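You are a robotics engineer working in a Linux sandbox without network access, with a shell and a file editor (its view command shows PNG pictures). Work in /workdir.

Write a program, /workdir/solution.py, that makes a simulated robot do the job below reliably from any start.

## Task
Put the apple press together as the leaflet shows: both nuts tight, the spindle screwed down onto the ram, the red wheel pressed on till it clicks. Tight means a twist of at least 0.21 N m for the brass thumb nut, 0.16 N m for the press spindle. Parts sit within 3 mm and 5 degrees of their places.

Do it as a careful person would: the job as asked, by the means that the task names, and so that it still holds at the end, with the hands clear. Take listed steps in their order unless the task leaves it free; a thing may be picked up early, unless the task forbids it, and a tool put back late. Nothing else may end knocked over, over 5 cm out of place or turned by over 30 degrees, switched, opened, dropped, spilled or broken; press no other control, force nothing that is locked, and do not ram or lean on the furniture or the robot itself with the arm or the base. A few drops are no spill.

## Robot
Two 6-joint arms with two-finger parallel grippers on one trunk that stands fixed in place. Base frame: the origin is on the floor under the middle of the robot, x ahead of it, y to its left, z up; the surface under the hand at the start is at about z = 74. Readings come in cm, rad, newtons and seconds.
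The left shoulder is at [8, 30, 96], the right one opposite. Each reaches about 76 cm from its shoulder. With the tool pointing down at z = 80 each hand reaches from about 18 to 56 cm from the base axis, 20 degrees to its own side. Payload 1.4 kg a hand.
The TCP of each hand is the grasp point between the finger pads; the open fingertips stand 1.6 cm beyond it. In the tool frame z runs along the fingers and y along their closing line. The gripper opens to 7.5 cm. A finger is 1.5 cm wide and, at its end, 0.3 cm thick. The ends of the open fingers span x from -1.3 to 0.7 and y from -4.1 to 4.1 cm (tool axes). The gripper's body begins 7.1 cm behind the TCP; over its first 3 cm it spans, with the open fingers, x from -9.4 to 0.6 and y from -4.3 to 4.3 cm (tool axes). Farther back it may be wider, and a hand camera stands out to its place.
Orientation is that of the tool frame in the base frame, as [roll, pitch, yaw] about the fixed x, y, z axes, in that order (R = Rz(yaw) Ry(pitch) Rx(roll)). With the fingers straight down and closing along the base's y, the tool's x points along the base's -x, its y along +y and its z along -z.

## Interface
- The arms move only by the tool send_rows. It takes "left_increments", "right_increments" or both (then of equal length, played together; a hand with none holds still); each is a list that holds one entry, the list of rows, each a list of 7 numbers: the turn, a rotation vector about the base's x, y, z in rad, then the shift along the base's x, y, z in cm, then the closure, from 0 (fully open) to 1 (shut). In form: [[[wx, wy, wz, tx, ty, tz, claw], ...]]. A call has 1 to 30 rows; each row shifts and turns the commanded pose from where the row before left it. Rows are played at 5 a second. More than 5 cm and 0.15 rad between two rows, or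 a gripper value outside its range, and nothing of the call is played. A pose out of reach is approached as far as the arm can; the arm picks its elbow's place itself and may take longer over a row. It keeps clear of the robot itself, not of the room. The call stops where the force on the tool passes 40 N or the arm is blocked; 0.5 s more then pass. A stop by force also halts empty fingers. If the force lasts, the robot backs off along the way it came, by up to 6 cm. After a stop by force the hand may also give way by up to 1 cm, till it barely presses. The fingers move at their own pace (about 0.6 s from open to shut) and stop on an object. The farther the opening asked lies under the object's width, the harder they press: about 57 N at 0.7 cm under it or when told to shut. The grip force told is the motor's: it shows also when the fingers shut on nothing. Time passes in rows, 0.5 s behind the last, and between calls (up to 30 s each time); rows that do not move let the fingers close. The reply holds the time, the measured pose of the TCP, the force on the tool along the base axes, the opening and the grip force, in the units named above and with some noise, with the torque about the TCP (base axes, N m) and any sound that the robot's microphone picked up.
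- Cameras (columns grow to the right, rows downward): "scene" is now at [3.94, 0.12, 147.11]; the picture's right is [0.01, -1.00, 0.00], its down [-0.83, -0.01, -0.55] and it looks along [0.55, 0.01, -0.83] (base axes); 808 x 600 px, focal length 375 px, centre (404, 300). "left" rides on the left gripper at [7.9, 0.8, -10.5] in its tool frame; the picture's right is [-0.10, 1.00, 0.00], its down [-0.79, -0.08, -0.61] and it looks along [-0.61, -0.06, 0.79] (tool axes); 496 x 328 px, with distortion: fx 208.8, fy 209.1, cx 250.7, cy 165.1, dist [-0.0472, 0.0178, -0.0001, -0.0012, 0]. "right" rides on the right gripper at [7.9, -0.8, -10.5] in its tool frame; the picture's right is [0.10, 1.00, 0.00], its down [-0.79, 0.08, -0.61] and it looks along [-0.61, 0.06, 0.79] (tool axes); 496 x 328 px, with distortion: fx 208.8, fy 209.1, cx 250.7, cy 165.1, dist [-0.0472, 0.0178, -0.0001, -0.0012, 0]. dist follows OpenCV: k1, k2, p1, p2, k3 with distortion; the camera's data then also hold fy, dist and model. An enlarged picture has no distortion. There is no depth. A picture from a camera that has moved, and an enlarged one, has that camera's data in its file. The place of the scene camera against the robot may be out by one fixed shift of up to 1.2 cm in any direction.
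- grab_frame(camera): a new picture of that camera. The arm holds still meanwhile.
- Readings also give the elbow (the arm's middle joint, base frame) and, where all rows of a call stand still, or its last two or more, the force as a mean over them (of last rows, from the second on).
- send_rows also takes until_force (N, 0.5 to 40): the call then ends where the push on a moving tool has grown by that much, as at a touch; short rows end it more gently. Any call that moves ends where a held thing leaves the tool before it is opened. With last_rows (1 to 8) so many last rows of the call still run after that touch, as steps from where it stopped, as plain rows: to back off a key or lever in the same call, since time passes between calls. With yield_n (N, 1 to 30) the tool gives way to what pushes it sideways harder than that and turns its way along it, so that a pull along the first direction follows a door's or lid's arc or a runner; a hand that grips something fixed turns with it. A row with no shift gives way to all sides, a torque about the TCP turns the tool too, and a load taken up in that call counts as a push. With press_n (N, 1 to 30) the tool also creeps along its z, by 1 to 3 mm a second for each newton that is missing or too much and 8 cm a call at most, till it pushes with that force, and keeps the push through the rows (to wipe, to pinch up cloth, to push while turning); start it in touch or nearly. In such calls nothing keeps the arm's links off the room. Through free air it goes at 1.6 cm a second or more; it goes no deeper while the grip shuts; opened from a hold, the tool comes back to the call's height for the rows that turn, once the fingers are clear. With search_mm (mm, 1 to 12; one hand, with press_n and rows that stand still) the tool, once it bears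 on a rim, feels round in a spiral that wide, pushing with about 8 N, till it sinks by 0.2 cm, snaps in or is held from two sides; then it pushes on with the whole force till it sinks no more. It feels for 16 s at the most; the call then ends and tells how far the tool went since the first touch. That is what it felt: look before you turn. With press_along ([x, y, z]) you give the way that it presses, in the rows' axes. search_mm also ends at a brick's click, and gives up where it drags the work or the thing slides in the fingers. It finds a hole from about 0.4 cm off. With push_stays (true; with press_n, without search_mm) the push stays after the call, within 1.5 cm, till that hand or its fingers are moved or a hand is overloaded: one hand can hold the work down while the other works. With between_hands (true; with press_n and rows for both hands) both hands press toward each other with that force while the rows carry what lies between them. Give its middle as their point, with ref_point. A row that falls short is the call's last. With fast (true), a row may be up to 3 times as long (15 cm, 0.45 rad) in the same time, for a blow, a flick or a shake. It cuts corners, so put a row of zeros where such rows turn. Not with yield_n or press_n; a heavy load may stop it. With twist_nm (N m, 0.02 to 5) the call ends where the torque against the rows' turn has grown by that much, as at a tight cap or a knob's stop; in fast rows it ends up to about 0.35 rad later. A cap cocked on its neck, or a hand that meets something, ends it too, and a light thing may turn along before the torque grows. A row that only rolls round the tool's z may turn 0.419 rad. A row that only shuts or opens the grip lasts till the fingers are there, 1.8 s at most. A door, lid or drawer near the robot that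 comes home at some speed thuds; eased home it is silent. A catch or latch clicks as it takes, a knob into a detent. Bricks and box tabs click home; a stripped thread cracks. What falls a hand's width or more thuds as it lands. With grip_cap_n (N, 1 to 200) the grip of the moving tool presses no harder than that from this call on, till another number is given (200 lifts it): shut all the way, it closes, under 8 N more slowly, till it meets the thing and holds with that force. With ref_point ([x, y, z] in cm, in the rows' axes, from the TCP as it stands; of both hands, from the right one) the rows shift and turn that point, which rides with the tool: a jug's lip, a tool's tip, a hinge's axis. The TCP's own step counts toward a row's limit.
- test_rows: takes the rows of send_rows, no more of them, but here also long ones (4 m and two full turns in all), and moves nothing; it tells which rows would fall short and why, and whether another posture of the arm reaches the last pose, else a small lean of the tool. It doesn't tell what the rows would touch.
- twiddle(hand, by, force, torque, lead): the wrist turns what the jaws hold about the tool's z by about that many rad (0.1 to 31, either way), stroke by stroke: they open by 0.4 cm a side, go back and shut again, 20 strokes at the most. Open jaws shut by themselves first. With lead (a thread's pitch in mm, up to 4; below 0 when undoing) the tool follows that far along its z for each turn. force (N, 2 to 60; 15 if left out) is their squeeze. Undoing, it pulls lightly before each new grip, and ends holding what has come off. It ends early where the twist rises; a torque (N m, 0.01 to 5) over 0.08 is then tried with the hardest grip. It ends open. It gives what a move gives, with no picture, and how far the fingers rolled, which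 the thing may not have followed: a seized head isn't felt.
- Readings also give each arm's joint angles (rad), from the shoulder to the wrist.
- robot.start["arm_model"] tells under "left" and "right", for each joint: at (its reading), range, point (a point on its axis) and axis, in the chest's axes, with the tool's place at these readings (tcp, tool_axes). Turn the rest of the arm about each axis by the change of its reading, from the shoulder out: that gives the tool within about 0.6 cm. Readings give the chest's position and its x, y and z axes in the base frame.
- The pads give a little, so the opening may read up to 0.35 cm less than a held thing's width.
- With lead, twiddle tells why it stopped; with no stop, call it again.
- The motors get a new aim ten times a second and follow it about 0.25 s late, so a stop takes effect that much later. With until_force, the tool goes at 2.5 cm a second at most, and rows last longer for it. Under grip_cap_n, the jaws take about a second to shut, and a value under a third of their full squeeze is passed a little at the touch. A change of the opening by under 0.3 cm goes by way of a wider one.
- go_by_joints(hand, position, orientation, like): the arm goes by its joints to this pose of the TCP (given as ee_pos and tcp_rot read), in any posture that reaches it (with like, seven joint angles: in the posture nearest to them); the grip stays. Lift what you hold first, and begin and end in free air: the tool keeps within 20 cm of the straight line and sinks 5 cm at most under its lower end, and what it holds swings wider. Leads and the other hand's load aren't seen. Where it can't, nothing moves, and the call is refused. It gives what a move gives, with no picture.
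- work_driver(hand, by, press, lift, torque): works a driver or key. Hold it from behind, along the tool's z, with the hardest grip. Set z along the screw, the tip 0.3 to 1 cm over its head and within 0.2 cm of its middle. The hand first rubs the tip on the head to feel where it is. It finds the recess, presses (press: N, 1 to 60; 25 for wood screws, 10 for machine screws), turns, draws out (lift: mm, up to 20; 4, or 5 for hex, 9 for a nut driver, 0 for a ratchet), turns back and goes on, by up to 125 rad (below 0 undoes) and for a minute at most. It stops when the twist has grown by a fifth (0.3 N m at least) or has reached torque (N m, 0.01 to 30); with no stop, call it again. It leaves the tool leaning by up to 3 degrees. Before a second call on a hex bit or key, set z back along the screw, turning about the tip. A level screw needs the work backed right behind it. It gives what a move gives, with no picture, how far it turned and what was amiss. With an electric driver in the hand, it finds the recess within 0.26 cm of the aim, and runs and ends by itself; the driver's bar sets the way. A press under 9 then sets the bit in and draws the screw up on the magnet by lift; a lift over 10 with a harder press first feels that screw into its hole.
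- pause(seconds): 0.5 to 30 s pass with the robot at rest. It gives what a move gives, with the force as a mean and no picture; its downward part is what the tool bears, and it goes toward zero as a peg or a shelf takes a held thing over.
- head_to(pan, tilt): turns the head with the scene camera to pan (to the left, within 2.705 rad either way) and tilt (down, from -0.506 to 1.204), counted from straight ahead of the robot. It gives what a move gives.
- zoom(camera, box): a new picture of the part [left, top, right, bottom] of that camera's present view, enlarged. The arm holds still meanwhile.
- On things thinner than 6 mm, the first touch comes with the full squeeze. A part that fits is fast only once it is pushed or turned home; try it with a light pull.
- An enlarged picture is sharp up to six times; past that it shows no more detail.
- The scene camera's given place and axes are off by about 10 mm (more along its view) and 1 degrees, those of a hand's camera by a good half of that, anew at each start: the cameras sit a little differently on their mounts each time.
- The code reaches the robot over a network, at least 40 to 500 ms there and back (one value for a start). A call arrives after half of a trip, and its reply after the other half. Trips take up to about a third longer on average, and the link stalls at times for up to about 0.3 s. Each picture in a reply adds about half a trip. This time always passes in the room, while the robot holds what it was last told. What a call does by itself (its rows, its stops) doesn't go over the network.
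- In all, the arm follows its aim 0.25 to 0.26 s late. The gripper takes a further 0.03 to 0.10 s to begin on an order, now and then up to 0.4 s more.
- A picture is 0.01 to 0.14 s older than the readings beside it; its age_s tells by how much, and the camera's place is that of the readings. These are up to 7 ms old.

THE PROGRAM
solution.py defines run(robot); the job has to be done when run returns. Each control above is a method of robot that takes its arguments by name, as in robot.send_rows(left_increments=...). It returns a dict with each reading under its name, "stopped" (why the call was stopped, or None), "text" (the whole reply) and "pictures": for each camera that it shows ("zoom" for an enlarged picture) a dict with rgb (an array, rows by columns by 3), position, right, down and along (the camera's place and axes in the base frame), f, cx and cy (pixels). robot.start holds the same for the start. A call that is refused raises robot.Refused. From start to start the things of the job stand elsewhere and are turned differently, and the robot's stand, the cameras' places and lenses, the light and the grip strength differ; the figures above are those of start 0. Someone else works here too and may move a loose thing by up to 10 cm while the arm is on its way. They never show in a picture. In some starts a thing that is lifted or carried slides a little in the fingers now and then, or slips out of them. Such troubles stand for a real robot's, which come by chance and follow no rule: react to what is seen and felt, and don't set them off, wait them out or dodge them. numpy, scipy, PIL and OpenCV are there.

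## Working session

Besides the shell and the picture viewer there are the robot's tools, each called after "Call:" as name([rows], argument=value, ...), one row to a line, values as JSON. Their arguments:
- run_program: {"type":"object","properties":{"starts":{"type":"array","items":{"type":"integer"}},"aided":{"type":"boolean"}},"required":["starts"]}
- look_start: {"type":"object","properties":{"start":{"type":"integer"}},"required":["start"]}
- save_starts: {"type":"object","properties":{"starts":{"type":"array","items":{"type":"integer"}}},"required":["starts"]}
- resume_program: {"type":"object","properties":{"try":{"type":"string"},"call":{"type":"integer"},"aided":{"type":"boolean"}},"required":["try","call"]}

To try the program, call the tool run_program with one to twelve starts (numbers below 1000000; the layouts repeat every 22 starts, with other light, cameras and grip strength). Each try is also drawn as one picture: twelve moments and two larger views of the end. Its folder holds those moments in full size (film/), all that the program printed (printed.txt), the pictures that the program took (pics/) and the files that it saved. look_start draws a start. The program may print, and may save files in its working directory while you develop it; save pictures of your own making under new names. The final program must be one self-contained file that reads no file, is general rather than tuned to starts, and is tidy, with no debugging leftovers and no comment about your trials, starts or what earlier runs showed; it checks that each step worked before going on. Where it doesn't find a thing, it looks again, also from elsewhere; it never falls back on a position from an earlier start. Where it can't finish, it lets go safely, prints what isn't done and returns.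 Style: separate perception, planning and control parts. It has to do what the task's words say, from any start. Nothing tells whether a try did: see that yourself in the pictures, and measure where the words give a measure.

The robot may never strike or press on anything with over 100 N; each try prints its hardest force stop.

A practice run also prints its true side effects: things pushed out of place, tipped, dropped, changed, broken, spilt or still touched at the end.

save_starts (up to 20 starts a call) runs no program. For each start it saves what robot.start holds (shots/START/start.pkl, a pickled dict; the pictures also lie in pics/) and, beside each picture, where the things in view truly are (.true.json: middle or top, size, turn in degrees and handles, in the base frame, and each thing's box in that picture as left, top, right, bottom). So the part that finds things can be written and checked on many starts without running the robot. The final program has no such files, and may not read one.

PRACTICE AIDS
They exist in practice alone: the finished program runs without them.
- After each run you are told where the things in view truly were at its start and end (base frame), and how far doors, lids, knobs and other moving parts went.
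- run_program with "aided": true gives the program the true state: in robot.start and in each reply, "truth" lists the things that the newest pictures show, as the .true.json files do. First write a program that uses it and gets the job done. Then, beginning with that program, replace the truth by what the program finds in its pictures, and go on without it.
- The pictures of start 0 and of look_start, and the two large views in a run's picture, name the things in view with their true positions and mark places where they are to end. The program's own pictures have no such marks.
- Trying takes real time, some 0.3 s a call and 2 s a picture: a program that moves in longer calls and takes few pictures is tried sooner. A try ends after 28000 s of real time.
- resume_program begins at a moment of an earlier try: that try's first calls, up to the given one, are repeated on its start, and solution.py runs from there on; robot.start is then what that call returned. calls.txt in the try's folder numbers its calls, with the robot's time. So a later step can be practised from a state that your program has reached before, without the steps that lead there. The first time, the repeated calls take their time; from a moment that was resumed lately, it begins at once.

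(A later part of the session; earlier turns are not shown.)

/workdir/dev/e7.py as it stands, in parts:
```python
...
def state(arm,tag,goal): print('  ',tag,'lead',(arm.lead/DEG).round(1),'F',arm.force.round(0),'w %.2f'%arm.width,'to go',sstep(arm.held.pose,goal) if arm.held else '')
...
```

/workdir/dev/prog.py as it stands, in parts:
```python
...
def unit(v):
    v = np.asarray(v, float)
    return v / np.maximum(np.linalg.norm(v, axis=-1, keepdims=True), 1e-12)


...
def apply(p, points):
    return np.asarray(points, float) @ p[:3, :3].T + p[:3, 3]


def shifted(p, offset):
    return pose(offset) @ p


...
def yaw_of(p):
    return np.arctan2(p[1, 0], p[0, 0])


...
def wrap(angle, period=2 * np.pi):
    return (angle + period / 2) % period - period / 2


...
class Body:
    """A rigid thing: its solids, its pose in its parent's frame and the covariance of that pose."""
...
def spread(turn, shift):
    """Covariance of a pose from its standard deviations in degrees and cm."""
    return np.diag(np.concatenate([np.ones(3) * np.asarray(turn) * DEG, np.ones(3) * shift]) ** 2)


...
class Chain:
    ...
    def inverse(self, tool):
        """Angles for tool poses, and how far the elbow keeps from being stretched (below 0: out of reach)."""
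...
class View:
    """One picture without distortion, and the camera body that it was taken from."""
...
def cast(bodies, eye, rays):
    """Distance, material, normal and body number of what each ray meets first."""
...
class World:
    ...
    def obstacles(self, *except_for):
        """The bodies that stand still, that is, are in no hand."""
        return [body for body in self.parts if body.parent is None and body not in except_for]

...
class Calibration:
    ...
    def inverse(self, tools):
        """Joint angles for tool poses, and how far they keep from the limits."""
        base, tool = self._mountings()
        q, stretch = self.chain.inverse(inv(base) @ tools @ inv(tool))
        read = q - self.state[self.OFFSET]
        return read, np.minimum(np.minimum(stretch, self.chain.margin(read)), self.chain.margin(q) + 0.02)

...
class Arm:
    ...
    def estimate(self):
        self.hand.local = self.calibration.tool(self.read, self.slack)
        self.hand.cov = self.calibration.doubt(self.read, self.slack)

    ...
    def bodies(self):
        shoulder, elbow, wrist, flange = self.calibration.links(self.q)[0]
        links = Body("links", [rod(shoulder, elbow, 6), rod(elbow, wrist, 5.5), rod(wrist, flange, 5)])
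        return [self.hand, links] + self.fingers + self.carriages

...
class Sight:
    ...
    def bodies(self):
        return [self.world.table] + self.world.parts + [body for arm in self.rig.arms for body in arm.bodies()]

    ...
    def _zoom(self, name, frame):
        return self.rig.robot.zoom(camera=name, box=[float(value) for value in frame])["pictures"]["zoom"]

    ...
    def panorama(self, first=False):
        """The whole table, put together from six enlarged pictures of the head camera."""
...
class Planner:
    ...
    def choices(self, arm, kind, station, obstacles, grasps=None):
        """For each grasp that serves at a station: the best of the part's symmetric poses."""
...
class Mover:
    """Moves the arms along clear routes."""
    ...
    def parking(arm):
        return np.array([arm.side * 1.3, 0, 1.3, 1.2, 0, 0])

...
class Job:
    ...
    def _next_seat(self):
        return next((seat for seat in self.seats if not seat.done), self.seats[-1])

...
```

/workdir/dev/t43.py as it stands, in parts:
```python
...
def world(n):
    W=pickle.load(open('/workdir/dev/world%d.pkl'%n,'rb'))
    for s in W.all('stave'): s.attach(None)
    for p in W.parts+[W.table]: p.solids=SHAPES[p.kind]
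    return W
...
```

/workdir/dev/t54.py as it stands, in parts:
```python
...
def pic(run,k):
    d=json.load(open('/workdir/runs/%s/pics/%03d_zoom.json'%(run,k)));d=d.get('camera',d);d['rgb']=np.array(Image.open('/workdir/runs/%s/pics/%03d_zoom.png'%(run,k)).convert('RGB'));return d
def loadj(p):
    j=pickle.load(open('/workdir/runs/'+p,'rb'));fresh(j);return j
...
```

```bash
cd /workdir/dev; cat > t62.py <<'E'
from t54 import *
import glob
for run,s in (('047_start13',11),('047_start13',6),('047_start1',6),('047_start8',11),('047_start8',12),('047_start13',16),('047_start1',1),('047_start8',1),('047_start8',2)):
    j=loadj(run+'/s%02d.pkl'%s)
    L=open('/workdir/runs/%s/log.txt'%run).read().split('== STEP %d '%s)[1].split('== STEP')[0].splitlines()
    pl=[l for l in L if l.startswith('PLAN')][0];print(run,s,pl[:150])
    p=pl.split();arm=j.rig.left if p[2]=='left' else j.rig.right
    seat=j._next_seat();pin=float(pl.split('pinch [')[1].split(']')[0].split()[2])
    gs=[g for g in GRASPS['stave'] if g.width==float(p[4]) and g.lean==int(p[6]) and abs(apply(g.tool,PINCH)[2]-pin)<.06][:1]
    c=j.planner.choices(arm,'stave',seat,[b for b in j.world.obstacles()],gs)
    for g,ch in c.items(): print('    q',arm.calibration.inverse(shifted(ch.where,2.8*Z)@g.tool)[0]/DEG,'off',arm.calibration.state[:6]/DEG)
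    for l in [l for l in L if 'reach' in l][4:9]: print('   ',l[:80])
    for l in [l for l in L if 'dip' in l][:6]: print('   ',l)
E
python3 t62.py
```

```text
047_start13 11 PLAN stave right w 1.0 lean -70 pinch [0.  0.  8.9] early 0 -0.3/-0.2 from [34.6 33.4 74.6] to [52.3 -5.5 78. ] seat
    q [ 38.02  27.28 116.46 -27.15 -35.44  10.74] off [ 0.15  0.57 -0.23 -0.63  0.43  5.02]
       reach 1 turn [ 0.3 -0.5 -0.3] shift [ 0.07 -0.08  0.27] F [0.3 0.1 2.1] w 0.9
       reach 5 turn [ 0.8 -0.5  0.2] shift [0.14 0.22 0.31] F [-1.4 -1.   2.2] w 0.9
       reach 5 turn [ 1.  -0.8  0.4] shift [0.21 0.32 0.35] F [-2.1 -0.1  1.7] w 0.9
       reach 5 turn [ 1.3 -1.   0.4] shift [0.27 0.41 0.63] F [-2.2 -1.9  2.6] w 0.9
       reach 5 turn [ 1.  -0.6  0.4] shift [0.16 0.38 0.41] F [-0.8 -1.2  2.8] w 0.9
       before dip [0.24 0.39] [-0.48 -0.04  0.25] h -0.15
       after dip [0.12 0.55 0.24] [-0.22  0.25  0.6 ]
       before dip [0.19 0.44] [ 0.03 -0.51  0.5 ] h 0.18
       after dip [0.07 0.63 0.39] [ 0.47 -0.52  1.08]
       before dip [0.26 0.51] [-0.24 -0.53  0.47] h -0.13
       after dip [0.23 0.74 0.46] [ 0.15 -0.38  1.14]
047_start13 6 PLAN stave right w 1.0 lean -60 pinch [0.  0.  8.2] early 0 -0.0/-0.2 from [34.6 25.  74.6] to [52.3  5.7 78. ] seat
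    q [ 46.82  42.69  81.39   7.45 -38.94  23.65] off [ 0.05  0.71 -0.56 -0.62  0.42  5.05]
       reach 1 turn [ 0.3 -0.2  0.1] shift [0.01 0.07 0.02] F [0.3 1.  1.2] w 0.9
       reach 3 turn [ 0.  -0.  -0.1] shift [-0.   -0.06  0.  ] F [-0.7 -0.6  1.4] w 
       reach 2 turn [ 0.2 -0.4  0.1] shift [-0.02  0.17  0.26] F [-1.6 -2.3  0.8] w 
       reach 1 turn [ 0.1 -0.3 -0.3] shift [ 0.07 -0.02  0.27] F [-0.8  0.9  0.6] w 
       reach 2 turn [-0.7  0.  -0.4] shift [ 0.   -0.31  0.05] F [0.1 0.2 0.4] w 0.9
       before dip [0.   0.05] [-0.44 -0.56 -0.02] h 1.14
       after dip [-0.3  -0.19 -0.18] [-0.1  -0.66  0.07]
       before dip [0.03 0.01] [ 0.01 -0.41  0.02] h 0.80
       after dip [-0.18 -0.07 -0.22] [ 0.57 -0.62  0.15]
       before dip [ 0.19 -0.08] [ 0.76 -0.82 -0.33] h 0.89
       after dip [ 0.03 -0.36 -0.37] [ 1.09 -1.12 -0.62]
047_start1 6 PLAN stave right w 1.0 lean -70 pinch [0.  0.  8.2] early 0 -0.0/-0.2 from [40.4 26.1 74.6] to [58.2 11.  78. ] seat
    q [ 48.    56.27  65.67  -3.13 -43.18  22.51] off [-0.08  0.67  0.8  -1.52 -0.8  -1.46]
       reach 1 turn [ 0.2  0.1 -0.3] shift [ 0.13 -0.17 -0.14] F [-0.5  1.1  1.8] w 
       reach 2 turn [-0.  -0.1 -0.4] shift [ 0.13 -0.19  0.07] F [0.2 1.4 1. ] w 0.9
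       reach 3 turn [-0.  -0.3 -0.5] shift [ 0.13 -0.23  0.11] F [-3.9 -3.1  1.1] w 
       reach 5 turn [-0.7  0.3 -0.3] shift [ 0.01 -0.31 -0.19] F [-0.3 -0.1  2. ] w 
       reach 4 turn [-0.9  0.3 -0.4] shift [ 0.01 -0.32 -0.2 ] F [1.1 2.6 1.7] w 0.9
       before dip [ 0.16 -0.21] [ 2.19  1.9  -0.35] h 1.90
       after dip [ 0.12 -0.38  0.22] [ 3.2   0.96 -0.46]
       before dip [ 0.09 -0.14] [ 1.94  2.14 -0.12] h 1.91
       after dip [ 0.06 -0.39  0.19] [ 3.    1.19 -0.3 ]
       before dip [-0.09 -0.19] [ 0.65  1.35 -0.23] h 1.77
       after dip [-0.14 -0.61  0.21] [ 1.15  0.48 -0.78]
047_start8 11 PLAN stave right w 1.0 lean -80 pinch [0.  0.  6.8] early 0 -0.2/-0.3 from [57.9  1.9 79. ] to [60.   1.9 78. ] seat
    q [ 40.07  49.06  94.32 -45.69 -40.79   8.76] off [-0.06  0.64 -0.49  5.86  2.04 -0.15]
       reach 1 turn [-0.2  0.2 -0. ] shift [ 0.06 -0.13 -0.06] F [ 0.  -0.4  1.1] w 
       reach 1 turn [ 0.  -0.2  0.2] shift [0.   0.06 0.3 ] F [ 8.6  7.9 -2.8] w 0.9
       reach 1 turn [-0.1 -0.  -0.3] shift [ 0.13 -0.2  -0.09] F [-0.6 -0.3  1.5] w 
       reach 2 turn [-0.2  0.1 -0.1] shift [ 0.04 -0.15 -0.04] F [-0.4 -0.3  1.4] w 
       reach 3 turn [-0.1 -0.1 -0.2] shift [ 0.06 -0.13 -0.06] F [0.6 0.2 1.6] w 0.9
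       before dip [ 0.04 -0.14] [ 1.07  2.16 -0.27] h 1.48
       after dip [-0.1  -0.41 -0.06] [ 1.48  1.68 -0.29]
       before dip [ 0.02 -0.  ] [0.17 0.39 0.09] h 0.71
       after dip [-0.09 -0.04  0.23] [0.5  0.05 0.14]
       before dip [0.03 0.01] [ 0.53  0.66 -0.11] h 0.97
       after dip [-0.02  0.1   0.17] [1.23 0.09 0.18]
047_start8 12 PLAN stave right w 1.0 lean -60 pinch [0.  0.  8.9] early 0 -0.1/-0.3 from [47.2 16.8 74.6] to [60.   1.9 78. ] seat
    q [ 37.53  46.61  73.17   0.93 -33.22  21.17] off [-0.06  0.5  -0.53  5.96  2.05 -0.1 ]
       reach 3 turn [-0.1  0.1  0.1] shift [-0.03 -0.09  0.02] F [0.2 1.1 1.9] w 2.2
       reach 0 turn [-0.1 -0.1  0.1] shift [0.11 0.09 0.45] F [-11.8  -9.6  -3.7] w 
       reach 1 turn [-0.2  0.3  0.3] shift [-0.04  0.04  0.02] F [-4.7 -3.3  2. ] w 
       reach 2 turn [0.  0.1 0.1] shift [0.02 0.04 0.03] F [0.8 0.6 1.7] w 0.9
       before dip [-0.   -0.03] [-0.5  -0.38  0.14] h 0.97
       after dip [0.11 0.09 1.15] [ 0.55 -1.63  0.14]
       before dip [ 0.05 -0.03] [-0.22 -0.06 -0.17] h 0.53
       after dip [-0.07 -0.06  1.01] [ 0.21 -0.55 -0.09]
047_start13 16 PLAN stave right w 1.0 lean -60 pinch [ 0.  -0.6  9.4] early 0.7 -0.0/-0.4 from [34.6 20.9 74.6] to [52.3 -5.5 78. ] seat
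    q [ 36.31  26.46 106.49  -5.65 -30.77  15.88] off [ 0.06  0.6  -0.1  -0.86  0.47  4.92]
       reach 1 turn [-0.  -0.1 -0.2] shift [0.   0.11 0.12] F [ 0.2 -0.5  2.6] w 2.2
       reach 0 turn [-0.1  0.1 -0.2] shift [ 0.08 -0.21 -0.14] F [4.  1.8 0.1] w 0.9
       reach 1 turn [-0.4  0.3 -0.3] shift [-0.03 -0.18 -0.16] F [-1.7 -1.1  3.4] w 
       reach 5 turn [0.7 0.7 0.5] shift [-0.06  0.36 -0.61] F [-5.  -1.8  7.2] w 0.9
       reach 5 turn [1.  0.5 0.4] shift [-0.06  0.38 -0.6 ] F [-4.  -1.1  6.7] w 0.9
       before dip [-0.05 -0.  ] [-0.05  0.13  0.02] h 0.48
       after dip [0.02 0.06 1.37] [ 0.95 -0.59 -0.05]
       before dip [ 0.05 -0.87] [-3.86 -0.42 -0.86] h 1.60
       after dip [-0.98 -1.61 -0.74] [-4.36  0.24 -0.93]
       before dip [-0.04 -0.04] [ 0.18  0.56 -0.2 ] h 0.62
       after dip [-0.16 -0.24  0.19] [ 0.31  0.08 -0.49]
047_start1 1 PLAN stave left w 2.4 lean -60 pinch [0.  0.  8.2] early 0 -0.3/-0.1 from [40.4 38.7 74.6] to [61.   0.5 78. ] seat
    q [-20.29  44.48  79.25   1.27 -36.33  20.  ] off [-0.74  0.55  0.35  1.34  3.47  1.79]
       reach 1 turn [ 0.1  0.1 -0.4] shift [-0.06 -0.19 -0.03] F [-0.8 -1.3  2.5] w 
       reach 3 turn [-0.1 -0.  -0.2] shift [-0.03 -0.1   0.04] F [0.3 0.2 1.8] w 2.3
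       reach 2 turn [-0.2 -0.  -0.4] shift [ 0.03 -0.18  0.2 ] F [-3.   1.   1.5] w 
       before dip [-0.05  0.04] [0.58 0.25 0.13] h 0.88
       after dip [-0.04  0.03  0.33] [ 0.15 -0.73  0.15]
       before dip [-0.02  0.04] [ 0.28  0.12 -0.2 ] h 0.78
       after dip [0.01 0.07 1.23] [-0.03 -1.01 -0.11]
047_start8 1 PLAN stave left w 2.4 lean -70 pinch [0.  0.  8.2] early 0 -0.2/-0.6 from [42.  25.2 74.6] to [62.9 -8.6 78. ] seat
    q [-27.4   65.38  49.43  -3.16 -30.81  10.55] off [ 0.3  -0.03  0.8   0.8   0.5   1.24]
       reach 2 turn [-0.   0.2 -0. ] shift [-0.01 -0.21  0.08] F [ 1.9 -0.4  0.5] w 
       reach 2 turn [-0.1  0.2 -0.1] shift [-0.03 -0.18 -0.07] F [-6.5  3.5  1.1] w 
       before dip [ 0.08 -0.04] [ 0.58 -0.35  0.08] h 0.37
       after dip [0.03 0.05 0.29] [ 0.65 -0.36  0.27]
       before dip [-0.05 -0.01] [ 0.67 -0.03  0.05] h 0.91
       after dip [-0.06  0.05  0.48] [ 0.42 -0.68  0.15]
047_start8 2 PLAN stave left w 2.4 lean -70 pinch [0.  0.  9.8] early 1.2 -0.0/-0.9 from [41.9 29.4 74.6] to [64.9 -6.5 78. ] seat
    q [-32.16  59.95  57.16  -8.61   1.54  -2.67] off [0.46 0.15 0.4  1.09 0.47 1.46]
       reach 1 turn [0.1 0.4 0.2] shift [ 0.04  0.01 -0.24] F [-14.5   9.    0.5] w 
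       reach 3 turn [ 0.   0.4 -0.2] shift [-0.05 -0.1  -0.33] F [ 2.3 -2.   1.1] w 
       reach 2 turn [-0.1  0.1 -0.3] shift [-0.1  -0.24 -0.06] F [-4.5  2.7  1.3] w 
       before dip [-0.06 -0.03] [0.19 0.44 0.1 ] h 0.91
       after dip [-0.1  -0.04  0.18] [-0.2  -0.06  0.03]
       before dip [ 0.04 -0.03] [ 1.11 -0.39  0.04] h 0.72
       after dip [-0.02  0.01  0.3 ] [ 0.94 -0.62  0.09]
       before dip [ 0.02 -0.06] [ 0.67 -0.32 -0.11] h 0.22
       after dip [ 0.08 -0.05  0.66] [ 0.55 -0.66 -0.01]
```

```bash
cd /workdir/dev; cat > t63.py <<'E'
from t54 import *
import glob,re
rows=[]
for run in ('047_start1','047_start3','047_start8','047_start13'):
  log=open('/workdir/runs/%s/log.txt'%run).read()
  for s in range(1,18):
    L=log.split('== STEP %d '%s)[1].split('== STEP')[0]
    pl=[l for l in L.splitlines() if l.startswith('PLAN stave')]
    if not pl or pl[0].endswith('table'): continue
    pl=pl[0];L=L.split(pl)[1]
    j=loadj(run+'/s%02d.pkl'%s)
    p=pl.split();arm=j.rig.left if p[2]=='left' else j.rig.right
    to=np.array(pl.split('to [')[1].split(']')[0].split(),float)
    seat=min(j.seats,key=lambda s:np.linalg.norm(s.where[:3,3]-to));pin=np.array(pl.split('pinch [')[1].split(']')[0].split(),float)
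    gs=[g for g in GRASPS['stave'] if g.width==float(p[4]) and g.lean==int(p[6]) and np.abs(apply(g.tool,PINCH)-pin).max()<.06][:1]
    obs=[b for b in j.world.obstacles() if np.linalg.norm(b.position-to)>1]
    c=j.planner.choices(arm,'stave',seat,obs,gs)
    for g,ch in c.items():
        w=shifted(ch.where,2.8*Z);T=w@g.tool;cam=T@arm.camera.local
        pts=apply(w,[(x,y,0) for x in(-.5,.5) for y in(-1.18,1.18)])
        x,y,d=apply(inv(cam),pts).T;row=arm.camera.centre[1]+arm.camera.f*y/d
        un=cast(obs,cam[:3,3],unit(pts-cam[:3,3]))[0]>np.linalg.norm(pts-cam[:3,3],axis=1)
        q=arm.calibration.inverse(T)[0];arm.read=q;arm.estimate();arm.hand.local=T
        e=j.sight.head.position
        hd=cast(obs+arm.bodies(),e,unit(pts-e))[0]>np.linalg.norm(pts-e,axis=1)
        rows.append((L.count('before dip'),run[9:],s,arm.name[0],g.width,g.lean,pin[2],row.round(0),(un*1),(hd*1),'%.0f'%(wrap(yaw_of(seat.where))/DEG)))
for r in sorted(rows,key=lambda r:r[0]): print(*r)
E
python3 t63.py
```

```text
0 8 10 l 1.0 -80 8.2 [20. 12. 18. 10.] [1 1 1 1] [0 0 0 0] 91
1 1 3 l 2.4 -50 9.4 [20. 16. 30. 26.] [1 1 1 1] [1 1 1 1] 0
1 1 4 l 1.0 -40 9.4 [51. 27. 50. 26.] [0 0 0 0] [1 1 1 1] 30
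1 1 5 l 1.0 -30 9.4 [62. 37. 60. 36.] [1 1 1 1] [1 1 1 1] 60
1 1 7 l 1.0 -40 8.2 [63. 41. 62. 39.] [1 1 1 1] [1 1 1 1] 90
1 1 8 l 1.0 -40 8.2 [63. 41. 62. 39.] [1 1 1 1] [1 1 1 1] 120
1 1 9 r 1.0 -80 8.9 [-36. -61. -34. -57.] [1 1 1 1] [1 1 1 1] 150
1 1 10 l 1.0 -40 8.9 [51. 26. 49. 24.] [1 1 0 0] [1 1 1 1] -180
1 1 11 l 1.0 -40 8.9 [51. 26. 49. 24.] [0 1 0 0] [1 1 1 1] -150
1 1 12 l 1.0 -50 8.9 [41. 18. 39. 17.] [1 1 1 1] [1 1 0 0] -90
1 3 1 r 2.4 -40 8.2 [46. 50. 56. 59.] [1 1 1 1] [1 1 1 1] 60
1 3 2 r 2.4 -50 9.4 [16. 20. 26. 30.] [1 1 1 1] [1 1 1 0] 30
1 3 3 r 1.0 -60 8.2 [35. 15. 37. 18.] [1 1 1 1] [1 1 1 1] 0
1 3 4 r 1.0 -30 9.4 [67. 43. 68. 44.] [1 1 1 1] [1 1 1 1] -30
1 3 5 r 1.0 -20 8.2 [91. 68. 92. 69.] [1 1 1 1] [1 1 1 1] -60
1 3 6 l 1.0 -50 8.2 [31.  3. 29.  1.] [1 1 1 1] [1 1 1 1] -150
1 3 7 l 1.0 -50 8.2 [31.  3. 29.  1.] [1 1 1 1] [1 1 1 1] -180
1 3 8 r 1.0 -40 8.2 [63. 40. 64. 41.] [1 1 1 1] [1 1 1 1] 90
1 3 9 r 1.0 -30 8.2 [77. 54. 78. 55.] [1 1 1 1] [1 1 1 1] 120
1 3 10 r 1.0 -40 9.4 [50. 26. 51. 28.] [0 0 0 1] [1 1 1 1] 150
1 3 11 r 1.0 -40 8.9 [50. 24. 51. 26.] [1 1 0 0] [1 1 0 0] -120
1 3 12 r 1.0 -50 9.4 [33.  9. 35. 11.] [1 1 0 0] [0 0 0 0] -90
1 8 3 r 2.4 -80 9.8 [-50. -43. -40. -34.] [1 1 1 1] [0 0 0 0] 1
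1 8 4 r 2.4 -70 8.9 [-12.  -7.  -3.   2.] [1 1 1 1] [1 1 1 1] 61
1 8 5 r 2.4 -80 9.8 [-50. -43. -40. -34.] [1 1 1 1] [1 1 0 0] 31
1 8 6 r 2.4 -70 8.2 [ 4.  9. 12. 17.] [1 1 1 1] [0 1 0 1] -149
1 8 7 r 1.0 -70 9.4 [-11. -38.  -9. -36.] [0 0 1 1] [1 1 1 1] -179
1 8 8 l 1.0 -60 9.4 [18. -7. 16. -9.] [0 1 0 0] [1 1 1 0] -119
1 8 12 r 1.0 -60 8.9 [20. -4. 22. -2.] [1 1 1 1] [0 0 0 0] 91
1 8 13 r 1.0 -60 8.9 [20. -4. 22. -2.] [1 1 1 1] [1 1 1 1] 121
1 8 14 l 2.4 -40 9.4 [40. 37. 50. 47.] [1 1 1 1] [1 1 1 1] 151
1 8 16 r 1.0 -40 8.9 [53. 28. 55. 30.] [1 1 0 0] [0 1 0 0] -89
1 13 1 r 2.4 -60 8.2 [18. 23. 27. 31.] [1 1 1 1] [0 0 0 0] -0
1 13 2 l 2.4 -50 8.9 [10.  6. 21. 17.] [1 1 1 1] [1 1 1 1] -60
1 13 3 l 2.4 -40 9.8 [17. 14. 29. 26.] [1 1 1 1] [1 1 0 1] -30
1 13 4 l 1.0 -40 9.4 [39. 12. 38. 10.] [0 0 1 1] [1 1 1 1] 30
1 13 5 l 1.0 -30 9.4 [51. 23. 50. 22.] [1 1 1 1] [1 1 1 1] 60
1 13 7 l 1.0 -40 8.2 [52. 26. 51. 24.] [1 1 1 1] [1 1 1 1] 90
1 13 8 l 1.0 30 8.2 [154. 131. 153. 131.] [1 1 1 1] [0 0 0 0] 120
1 13 9 r 1.0 -70 8.2 [20.  4. 22.  6.] [1 1 1 1] [1 1 1 1] 150
1 13 10 l 1.0 -30 8.2 [61. 34. 60. 33.] [0 1 0 0] [1 1 1 1] 180
1 13 12 l 1.0 -40 8.2 [46. 18. 45. 16.] [1 1 1 1] [1 1 1 1] -120
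1 13 13 l 1.0 -30 8.9 [61. 35. 60. 34.] [0 1 0 0] [1 1 1 1] -150
2 1 1 l 2.4 -60 8.2 [25. 20. 33. 29.] [1 1 1 1] [1 1 1 1] -60
2 1 2 l 2.4 -50 9.8 [15. 11. 25. 21.] [1 1 1 1] [1 1 0 1] -30
2 1 13 l 1.0 -30 8.9 [71. 48. 70. 47.] [0 1 0 0] [1 1 1 0] -120
2 8 1 l 2.4 -70 8.2 [21. 17. 27. 23.] [1 1 1 1] [1 1 1 1] -59
2 8 9 l 1.0 -50 6.8 [72. 55. 71. 53.] [1 1 1 1] [1 1 0 0] 91
3 8 2 l 2.4 -70 9.8 [-13. -18.  -4.  -9.] [1 1 1 1] [1 1 0 1] -29
3 13 11 r 1.0 -70 8.9 [  7. -13.   9. -10.] [1 1 1 1] [0 0 0 0] -90
5 13 16 r 1.0 -60 9.4 [  9. -18.  11. -15.] [1 0 0 0] [0 0 0 0] -90
10 1 6 r 1.0 -70 8.2 [ -1. -25.   1. -23.] [1 1 1 1] [0 0 0 0] 90
10 8 11 r 1.0 -80 6.8 [37. 32. 39. 34.] [1 1 1 1] [0 0 0 0] 91
10 13 6 r 1.0 -60 8.2 [33. 13. 35. 15.] [1 1 1 1] [0 0 0 0] 90
10 13 15 r 1.0 -40 9.4 [49. 24. 50. 26.] [1 1 0 0] [0 1 0 0] -90
```

```bash
cd /workdir/dev; cat >> t54.py <<'E'
E
cat > t64.py <<'E'
from t54 import *
import glob,re
def zooms(run):
    ks=sorted(int(os.path.basename(f).split('_')[0]) for f in glob.glob('/workdir/runs/%s/pics/*_zoom.json'%run))
    cs=[int(l.split()[0]) for l in open('/workdir/runs/%s/calls.txt'%run) if l.split()[-1]=='zoom']
    return dict(zip(cs,ks))
TOP=[box(WOOD,(-0.495,0.495),(-1.18,1.18),(STAVE_LENGTH-0.06,STAVE_LENGTH-0.02),bevel=0.12)]
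if __name__=='__main__':
 for run in ('047_start1','047_start3','047_start8','047_start13'):
  log=open('/workdir/runs/%s/log.txt'%run).read();Zs=zooms(run)
  for s in range(1,18):
    L=log.split('== STEP %d '%s)[1].split('== STEP')[0]
    if 'INSPECT stave' not in L.splitlines()[-1]: continue
    j=loadj(run+'/s%02d.pkl'%(s+1));n=j.rig.robot
    pl=[l for l in L.splitlines() if l.startswith('PLAN stave')][0]
    if pl.endswith('table'): continue
    arm=j.rig.left if pl.split()[2]=='left' else j.rig.right
    to=np.array(pl.split('to [')[1].split(']')[0].split(),float)
    seat=min(j.seats,key=lambda s:np.linalg.norm(s.where[:3,3]-to));p=seat.part
    vs=[View(pic(run,Zs[n-1]),arm.camera),View(pic(run,Zs[n]),j.sight.head)]
    out=[]
    for h in (0,1,2):
        p.local=shifted(seat.where,h*Z);p.cov=spread((1.2,1.2,1),(.05,.05,.05));cap=Body('top',TOP,parent=p)
        f=Fit(vs,[p,cap],j.sight.bodies(),[p],passes=2)
        out.append('%.2f/%3d top %.2f/%2d'%(f.support[p],f.expected[p],f.support[cap],f.expected[cap]))
    print(run[9:],s,' | '.join(out))
E
python3 t64.py
```

```text
1 1 0.97/192 top 1.00/52 | 0.88/200 top 0.64/36 | 0.88/205 top 0.00/ 9
1 2 0.99/194 top 0.97/111 | 0.69/220 top 0.15/114 | 0.58/250 top 0.00/95
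1 3 0.99/178 top 0.99/93 | 0.71/184 top 0.12/73 | 0.69/192 top 0.00/46
1 4 0.84/159 top 0.71/83 | 0.62/179 top 0.00/77 | 0.53/209 top 0.01/74
1 5 0.90/232 top 0.89/128 | 0.70/248 top 0.20/114 | 0.63/288 top 0.07/104
1 7 0.96/230 top 0.99/94 | 0.82/248 top 0.44/88 | 0.70/281 top 0.05/77
1 8 0.84/237 top 0.97/109 | 0.69/255 top 0.58/101 | 0.66/287 top 0.19/81
1 9 0.88/165 top 1.00/26 | 0.72/179 top 0.00/20 | 0.71/207 top 0.00/26
1 10 0.98/210 top 0.96/136 | 0.77/204 top 0.35/109 | 0.77/252 top 0.14/63
1 11 0.86/208 top 0.92/119 | 0.71/219 top 0.41/78 | 0.69/247 top 0.24/59
1 12 0.96/111 top 1.00/39 | 0.80/125 top 0.38/39 | 0.76/119 top 0.00/18
1 13 0.97/166 top 0.97/120 | 0.68/184 top 0.26/114 | 0.68/219 top 0.22/118
3 1 0.99/210 top 0.98/55 | 0.83/204 top 0.00/41 | 0.82/244 top 0.00/43
3 2 1.00/217 top 0.97/124 | 0.65/249 top 0.01/116 | 0.62/284 top 0.00/100
3 3 0.97/224 top 0.97/108 | 0.79/227 top 0.00/68 | 0.76/245 top 0.13/46
3 4 0.98/233 top 0.98/124 | 0.78/257 top 0.22/128 | 0.69/298 top 0.11/116
3 5 0.80/224 top 0.96/114 | 0.65/244 top 0.26/104 | 0.61/281 top 0.18/103
3 6 0.97/185 top 1.00/41 | 0.77/200 top 0.00/44 | 0.84/205 top 0.00/18
3 7 0.97/230 top 0.96/93 | 0.84/234 top 0.32/60 | 0.81/257 top 0.00/54
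3 8 0.93/184 top 0.99/73 | 0.81/200 top 0.38/45 | 0.72/220 top 0.00/44
3 9 0.97/227 top 0.99/111 | 0.79/249 top 0.28/99 | 0.78/285 top 0.26/80
3 10 0.93/221 top 0.98/129 | 0.75/238 top 0.42/99 | 0.72/266 top 0.16/75
3 11 0.98/177 top 0.94/129 | 0.74/205 top 0.34/126 | 0.63/241 top 0.05/111
3 12 0.97/115 top 0.98/89 | 0.60/126 top 0.14/69 | 0.56/129 top 0.00/51
8 1 0.99/184 top 0.94/36 | 0.86/200 top 0.25/24 | 0.80/233 top 0.12/34
8 2 0.98/161 top 0.94/35 | 0.78/184 top 0.44/32 | 0.72/193 top 0.00/10
8 3 1.00/ 49 top 1.00/28 | 0.59/ 63 top 0.00/28 | 0.49/ 75 top 0.00/28
8 4 0.99/165 top 0.96/56 | 0.80/179 top 0.10/40 | 0.76/202 top 0.00/26
8 5 0.98/ 86 top 1.00/28 | 0.73/100 top 0.04/28 | 0.61/119 top 0.00/26
8 6 0.89/127 top 1.00/26 | 0.74/139 top 0.23/26 | 0.70/164 top 0.00/26
8 7 0.74/128 top 0.74/66 | 0.64/140 top 0.41/44 | 0.55/150 top 0.07/14
8 8 0.93/121 top 0.77/60 | 0.74/117 top 0.00/18 | 0.71/135 top 0.00/ 2
8 12 0.93/ 68 top 0.69/16 | 0.76/ 79 top 0.00/15 | 0.73/ 86 top 0.00/ 9
8 13 0.87/149 top 0.85/27 | 0.77/163 top 0.17/23 | 0.76/181 top 0.00/10
8 14 0.99/220 top 1.00/120 | 0.78/257 top 0.28/106 | 0.71/298 top 0.14/110
8 16 1.00/113 top 0.97/95 | 0.83/145 top 0.57/89 | 0.54/158 top 0.06/86
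13 1 0.97/ 88 top 0.95/37 | 0.74/ 98 top 0.33/36 | 0.73/ 96 top 0.00/11
13 2 0.97/235 top 0.94/80 | 0.76/254 top 0.00/57 | 0.74/278 top 0.14/44
13 3 0.99/203 top 0.99/144 | 0.63/237 top 0.00/148 | 0.60/280 top 0.14/125
13 4 0.97/233 top 0.96/136 | 0.72/265 top 0.13/128 | 0.67/304 top 0.02/116
13 5 0.98/251 top 0.98/136 | 0.74/277 top 0.21/140 | 0.67/324 top 0.12/144
13 7 0.96/230 top 0.97/89 | 0.85/243 top 0.37/71 | 0.78/270 top 0.14/44
13 8 1.00/ 36 top 0.99/88 | 0.90/ 40 top 0.91/88 | 0.71/ 42 top 0.75/88
13 9 0.97/169 top 0.60/10 | 0.91/184 top 0.00/10 | 0.89/215 top 0.33/21
13 10 0.98/155 top 0.93/90 | 0.91/165 top 0.64/72 | 0.86/189 top 0.35/66
13 11 0.38/ 29 top 0.00/12 | 0.24/ 41 top 0.00/10 | 0.21/ 53 top 0.00/10
13 12 0.88/242 top 0.96/110 | 0.74/257 top 0.41/90 | 0.69/287 top 0.46/72
13 13 0.93/213 top 0.98/126 | 0.80/223 top 0.44/101 | 0.75/257 top 0.19/89
13 16 0.99/ 78 top 0.91/57 | 0.35/ 86 top 0.00/46 | 0.44/ 73 top 0.00/ 7
```

```bash
cd /workdir/dev; cat > t65.py <<'E'
from t64 import *
for run,s in (('047_start1',14),('047_start3',13),('047_start8',17),('047_start13',14),('047_start3',14),('047_start1',16),('047_start3',15)):
    Zs=zooms(run);j=loadj(run+'/s%02d.pkl'%s);j2=loadj(run+'/s%02d.pkl'%(s+1));n=j.rig.robot
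    it=iter([k for c,k in Zs.items() if c>n][:6]);j.sight._zoom=lambda n,f:pic(run,next(it))
    for a in j.rig.arms: a.read=Mover.parking(a);a.estimate()
    v=j.sight.panorama()
    for seat in j.seats[:12]: seat.part.local=seat.where
    rows=[[],[]]
    for seat in j.seats[:12]:
        p=seat.part
        for h,row in zip((0,2),rows):
            p.local=shifted(seat.where,h*Z);p.cov=spread((1.2,1.2,1),(.05,.05,.05));cap=Body('top',TOP,parent=p)
            f=Fit([v],[p,cap],j.sight.bodies(),[p],passes=2)
            row.append('%.2f %.2f/%2d'%(f.support[p],f.support[cap],f.expected[cap]));p.local=seat.where
    print(run,s);print(' | '.join(rows[0]));print(' | '.join(rows[1]))
E
python3 t65.py
```

```text
 panorama 0
047_start1 14
0.98 1.00/28 | 0.96 0.93/28 | 1.00 1.00/28 | 1.00 1.00/28 | 0.95 0.93/28 | 1.00 1.00/28 | 0.96 1.00/28 | 0.89 1.00/32 | 0.98 1.00/32 | 0.79 1.00/32 | 1.00 1.00/28 | 0.98 1.00/32
0.54 0.00/28 | 0.54 0.00/28 | 0.58 0.00/28 | 0.59 0.00/28 | 0.44 0.00/28 | 0.62 0.46/28 | 0.85 0.69/32 | 0.72 0.47/32 | 0.81 0.38/32 | 0.67 0.41/32 | 0.79 0.38/32 | 0.72 0.59/32
 panorama 0
047_start3 13
1.00 1.00/32 | 0.93 0.91/32 | 0.94 1.00/32 | 0.96 1.00/32 | 0.90 0.94/32 | 0.98 1.00/32 | 0.84 1.00/32 | 0.97 0.88/32 | 0.95 1.00/32 | 0.83 1.00/32 | 0.98 1.00/32 | 1.00 1.00/32
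0.53 0.06/32 | 0.59 0.00/32 | 0.63 0.00/32 | 0.57 0.00/32 | 0.52 0.00/32 | 0.74 0.44/32 | 0.70 0.34/32 | 0.63 0.44/32 | 0.75 0.69/32 | 0.72 0.31/32 | 0.79 0.44/32 | 0.56 0.09/32
 panorama 0
047_start8 17
0.94 0.96/24 | 0.93 1.00/24 | 1.00 1.00/24 | 1.00 0.96/24 | 0.93 0.92/24 | 0.97 1.00/28 | 0.91 1.00/28 | 1.00 0.96/24 | 1.00 1.00/24 | 1.00 1.00/24 | 0.98 1.00/28 | 1.00 1.00/24
0.53 0.00/24 | 0.55 0.00/24 | 0.62 0.00/24 | 0.46 0.00/24 | 0.55 0.00/24 | 0.84 0.54/28 | 0.62 0.04/28 | 0.83 0.57/28 | 0.68 0.17/24 | 0.82 0.50/28 | 0.77 0.36/28 | 0.54 0.29/24
 panorama 0
047_start13 14
1.00 1.00/32 | 0.98 1.00/32 | 0.96 0.97/32 | 0.94 0.94/32 | 0.96 1.00/32 | 1.00 1.00/32 | 1.00 1.00/32 | 0.84 1.00/32 | 0.88 0.94/32 | 0.50 0.44/32 | 0.76 1.00/32 | 0.92 1.00/32
0.61 0.00/32 | 0.54 0.00/32 | 0.57 0.00/32 | 0.59 0.00/32 | 0.49 0.00/32 | 0.65 0.44/32 | 0.74 0.44/32 | 0.74 0.58/36 | 0.72 0.33/36 | 0.60 0.75/32 | 0.61 0.59/32 | 0.78 0.50/36
 panorama 0
047_start3 14
1.00 1.00/32 | 0.91 0.94/32 | 0.97 1.00/32 | 0.95 1.00/32 | 1.00 0.97/32 | 0.96 1.00/32 | 0.81 1.00/32 | 0.81 0.88/32 | 0.94 1.00/32 | 0.80 1.00/32 | 0.98 1.00/32 | 1.00 1.00/32
0.55 0.09/32 | 0.56 0.00/32 | 0.63 0.00/32 | 0.55 0.00/32 | 0.54 0.00/32 | 0.70 0.47/32 | 0.61 0.34/32 | 0.55 0.41/32 | 0.67 0.59/32 | 0.64 0.31/32 | 0.80 0.47/32 | 0.61 0.34/32
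 panorama 0
047_start1 16
0.97 0.93/28 | 0.98 0.93/28 | 1.00 1.00/28 | 1.00 1.00/28 | 0.97 0.93/28 | 1.00 1.00/28 | 1.00 1.00/28 | 0.90 1.00/32 | 0.96 1.00/32 | 0.76 1.00/32 | 1.00 1.00/28 | 0.98 1.00/32
0.48 0.00/28 | 0.56 0.00/28 | 0.60 0.00/28 | 0.58 0.00/28 | 0.42 0.00/28 | 0.62 0.43/28 | 0.85 0.69/32 | 0.66 0.50/32 | 0.77 0.38/32 | 0.58 0.41/32 | 0.80 0.44/32 | 0.70 0.59/32
 panorama 0
047_start3 15
1.00 1.00/12 | 0.98 0.83/12 | 0.95 0.75/12 | 0.93 0.75/12 | 0.82 0.92/12 | 0.96 0.00/ 0 | 0.68 0.00/ 0 | 0.62 1.00/ 6 | 0.90 0.00/ 0 | 0.83 0.00/ 0 | 1.00 1.00/ 6 | 0.95 0.92/12
0.43 0.00/32 | 0.53 0.00/32 | 0.60 0.00/32 | 0.54 0.00/32 | 0.46 0.00/32 | 0.56 0.44/32 | 0.33 0.00/32 | 0.39 0.19/32 | 0.50 0.34/32 | 0.48 0.00/32 | 0.53 0.28/32 | 0.38 0.12/32
```

```bash
cd /workdir; grep -h -B0 "lowered" runs/047_start*/log.txt | python3 -c "
import sys,re
import numpy as np
A=np.array([[float(x) for x in re.findall(r'-?\d+\.\d*',l)[:3]] for l in sys.stdin])
r=np.hypot(A[:,0],A[:,1]);print(len(A),np.sort(r)[-15:].round(2));print(np.sort(A[:,2])[:25])"; grep -h -B3 -A3 "lowered.*\[ *-\?[0-9]\.[0-9 ]* *-\?[0-9]\.[0-9 ]* -\(0\.[3-9]\|[1-9]\)" runs/047_start{1,3,8}/log.txt | grep -v "fix\|reach" | cut -c1-100 | head -70
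```

```text
Traceback (most recent call last):
  File "<string>", line 4, in <module>
    A=np.array([[float(x) for x in re.findall(r'-?\d+\.\d*',l)[:3]] for l in sys.stdin])
ValueError: setting an array element with a sequence. The requested array has an inhomogeneous shape after 1 dimensions. The detected shape was (207,) + inhomogeneous part.
```

```bash
cd /workdir; for s in 1 3 8 13; do python3 - runs/047_start$s/log.txt <<'E'
import sys,re
k=''
for l in open(sys.argv[1]):
    if l.startswith('== STEP'): st=l.split()[2]
    if l.startswith('PLAN'): k=' '.join(l.split()[1:8])
    if l.startswith('   lowered'):
        a=[float(x) for x in re.findall(r'-?\d+\.\d*',l)]
        if a[2]<-0.25 or (a[0]**2+a[1]**2)**.5>.35: print(st,k,a)
E
done
```

```text
22 nut right w 3.08 lean -49 pinch [-0.43, -0.15, 0.05, -0.33, 0.84, 0.22]
11 stave right w 1.0 lean -70 pinch [-0.72, 0.53, -1.55, 0.62, 2.24, 1.8]
11 stave right w 1.0 lean -70 pinch [-1.32, 0.56, -1.54, 0.01, 4.09, 2.66]
11 stave right w 1.0 lean -70 pinch [-1.87, 0.54, -1.5, -0.83, 5.69, 3.49]
16 stave right w 1.0 lean -60 pinch [0.36, 0.15, 0.5, 0.53, -0.58, -0.41]
18 ram right w 2.96 lean -37 pinch [-0.3, -0.33, -1.08, -0.66, 0.62, -0.36]
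18 ram right w 2.96 lean -37 pinch [-0.31, -0.5, -1.01, -1.11, 1.1, -0.29]
18 ram right w 2.96 lean -37 pinch [-0.47, -0.61, -0.97, -1.8, 1.54, -0.23]
19 ram left w 2.96 lean -37 pinch [-0.37, 0.2, -0.99, 0.23, 0.55, 0.19]
19 ram left w 2.96 lean -37 pinch [-0.49, 0.35, -0.96, 0.82, 1.53, 0.22]
19 ram left w 2.96 lean -37 pinch [-0.72, 0.51, -0.88, 1.43, 2.13, 0.07]
20 ram left w 2.96 lean -49 pinch [-0.4, 0.34, -0.99, 0.73, 0.64, -0.11]
20 ram left w 2.96 lean -49 pinch [-0.6, 0.61, -0.99, 1.53, 1.4, -0.24]
20 ram left w 2.96 lean -49 pinch [-1.07, 1.0, -1.02, 2.56, 2.64, -0.26]
21 ram right w 2.96 lean -49 pinch [-0.51, -0.41, -1.12, -0.83, 1.07, 0.03]
21 ram right w 2.96 lean -49 pinch [-1.02, -0.63, -1.11, -1.89, 2.3, 0.47]
21 ram right w 2.96 lean -49 pinch [-1.38, -0.98, -1.18, -2.57, 3.51, 0.36]
22 ram right w 2.96 lean -61 pinch [-0.37, -0.32, -1.09, -0.75, 0.96, -0.06]
22 ram right w 2.96 lean -61 pinch [-0.77, -0.66, -1.13, -1.76, 2.14, -0.04]
22 ram right w 2.96 lean -61 pinch [-1.79, -1.47, -1.39, -3.52, 4.74, -0.17]
23 ram left w 2.96 lean -61 pinch [-0.39, 0.28, -1.12, 0.6, 0.93, 0.02]
23 ram left w 2.96 lean -61 pinch [-1.05, 0.73, -1.21, 1.92, 2.85, 0.06]
23 ram left w 2.96 lean -61 pinch [-1.97, 1.51, -1.44, 3.86, 4.91, 0.43]
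24 ram left w 2.96 lean -37 pinch [-0.31, 0.2, -1.03, 0.4, 0.56, -0.2]
24 ram left w 2.96 lean -37 pinch [-0.4, 0.32, -0.96, 0.83, 1.17, -0.11]
24 ram left w 2.96 lean -37 pinch [-0.64, 0.42, -0.89, 1.27, 2.03, -0.09]
25 ram right w 2.96 lean -37 pinch [-0.27, -0.27, -1.11, -0.67, 0.65, -0.33]
25 ram right w 2.96 lean -37 pinch [-0.37, -0.49, -1.08, -1.2, 1.36, -0.65]
25 ram right w 2.96 lean -37 pinch [-0.57, -0.6, -1.0, -1.66, 1.88, -0.33]
26 ram right w 2.96 lean -49 pinch [-0.51, -0.33, -1.1, -0.71, 1.18, 0.02]
26 ram right w 2.96 lean -49 pinch [-0.73, -0.62, -1.12, -1.51, 1.89, 0.26]
26 ram right w 2.96 lean -49 pinch [-1.49, -0.95, -1.18, -2.48, 3.71, 0.37]
27 ram left w 2.96 lean -49 pinch [-0.33, 0.47, -1.06, 1.05, 0.65, 0.57]
27 ram left w 2.96 lean -49 pinch [-0.56, 0.48, -1.04, 1.76, 1.17, 0.47]
27 ram left w 2.96 lean -49 pinch [-0.9, 0.92, -1.07, 2.96, 2.14, 0.3]
28 ram left w 2.96 lean -61 pinch [-0.31, 0.25, -1.08, 0.71, 1.0, 0.28]
28 ram left w 2.96 lean -61 pinch [-0.68, 0.53, -1.09, 1.81, 1.98, 0.39]
28 ram left w 2.96 lean -61 pinch [-1.44, 1.2, -1.29, 3.28, 3.99, 0.41]
```

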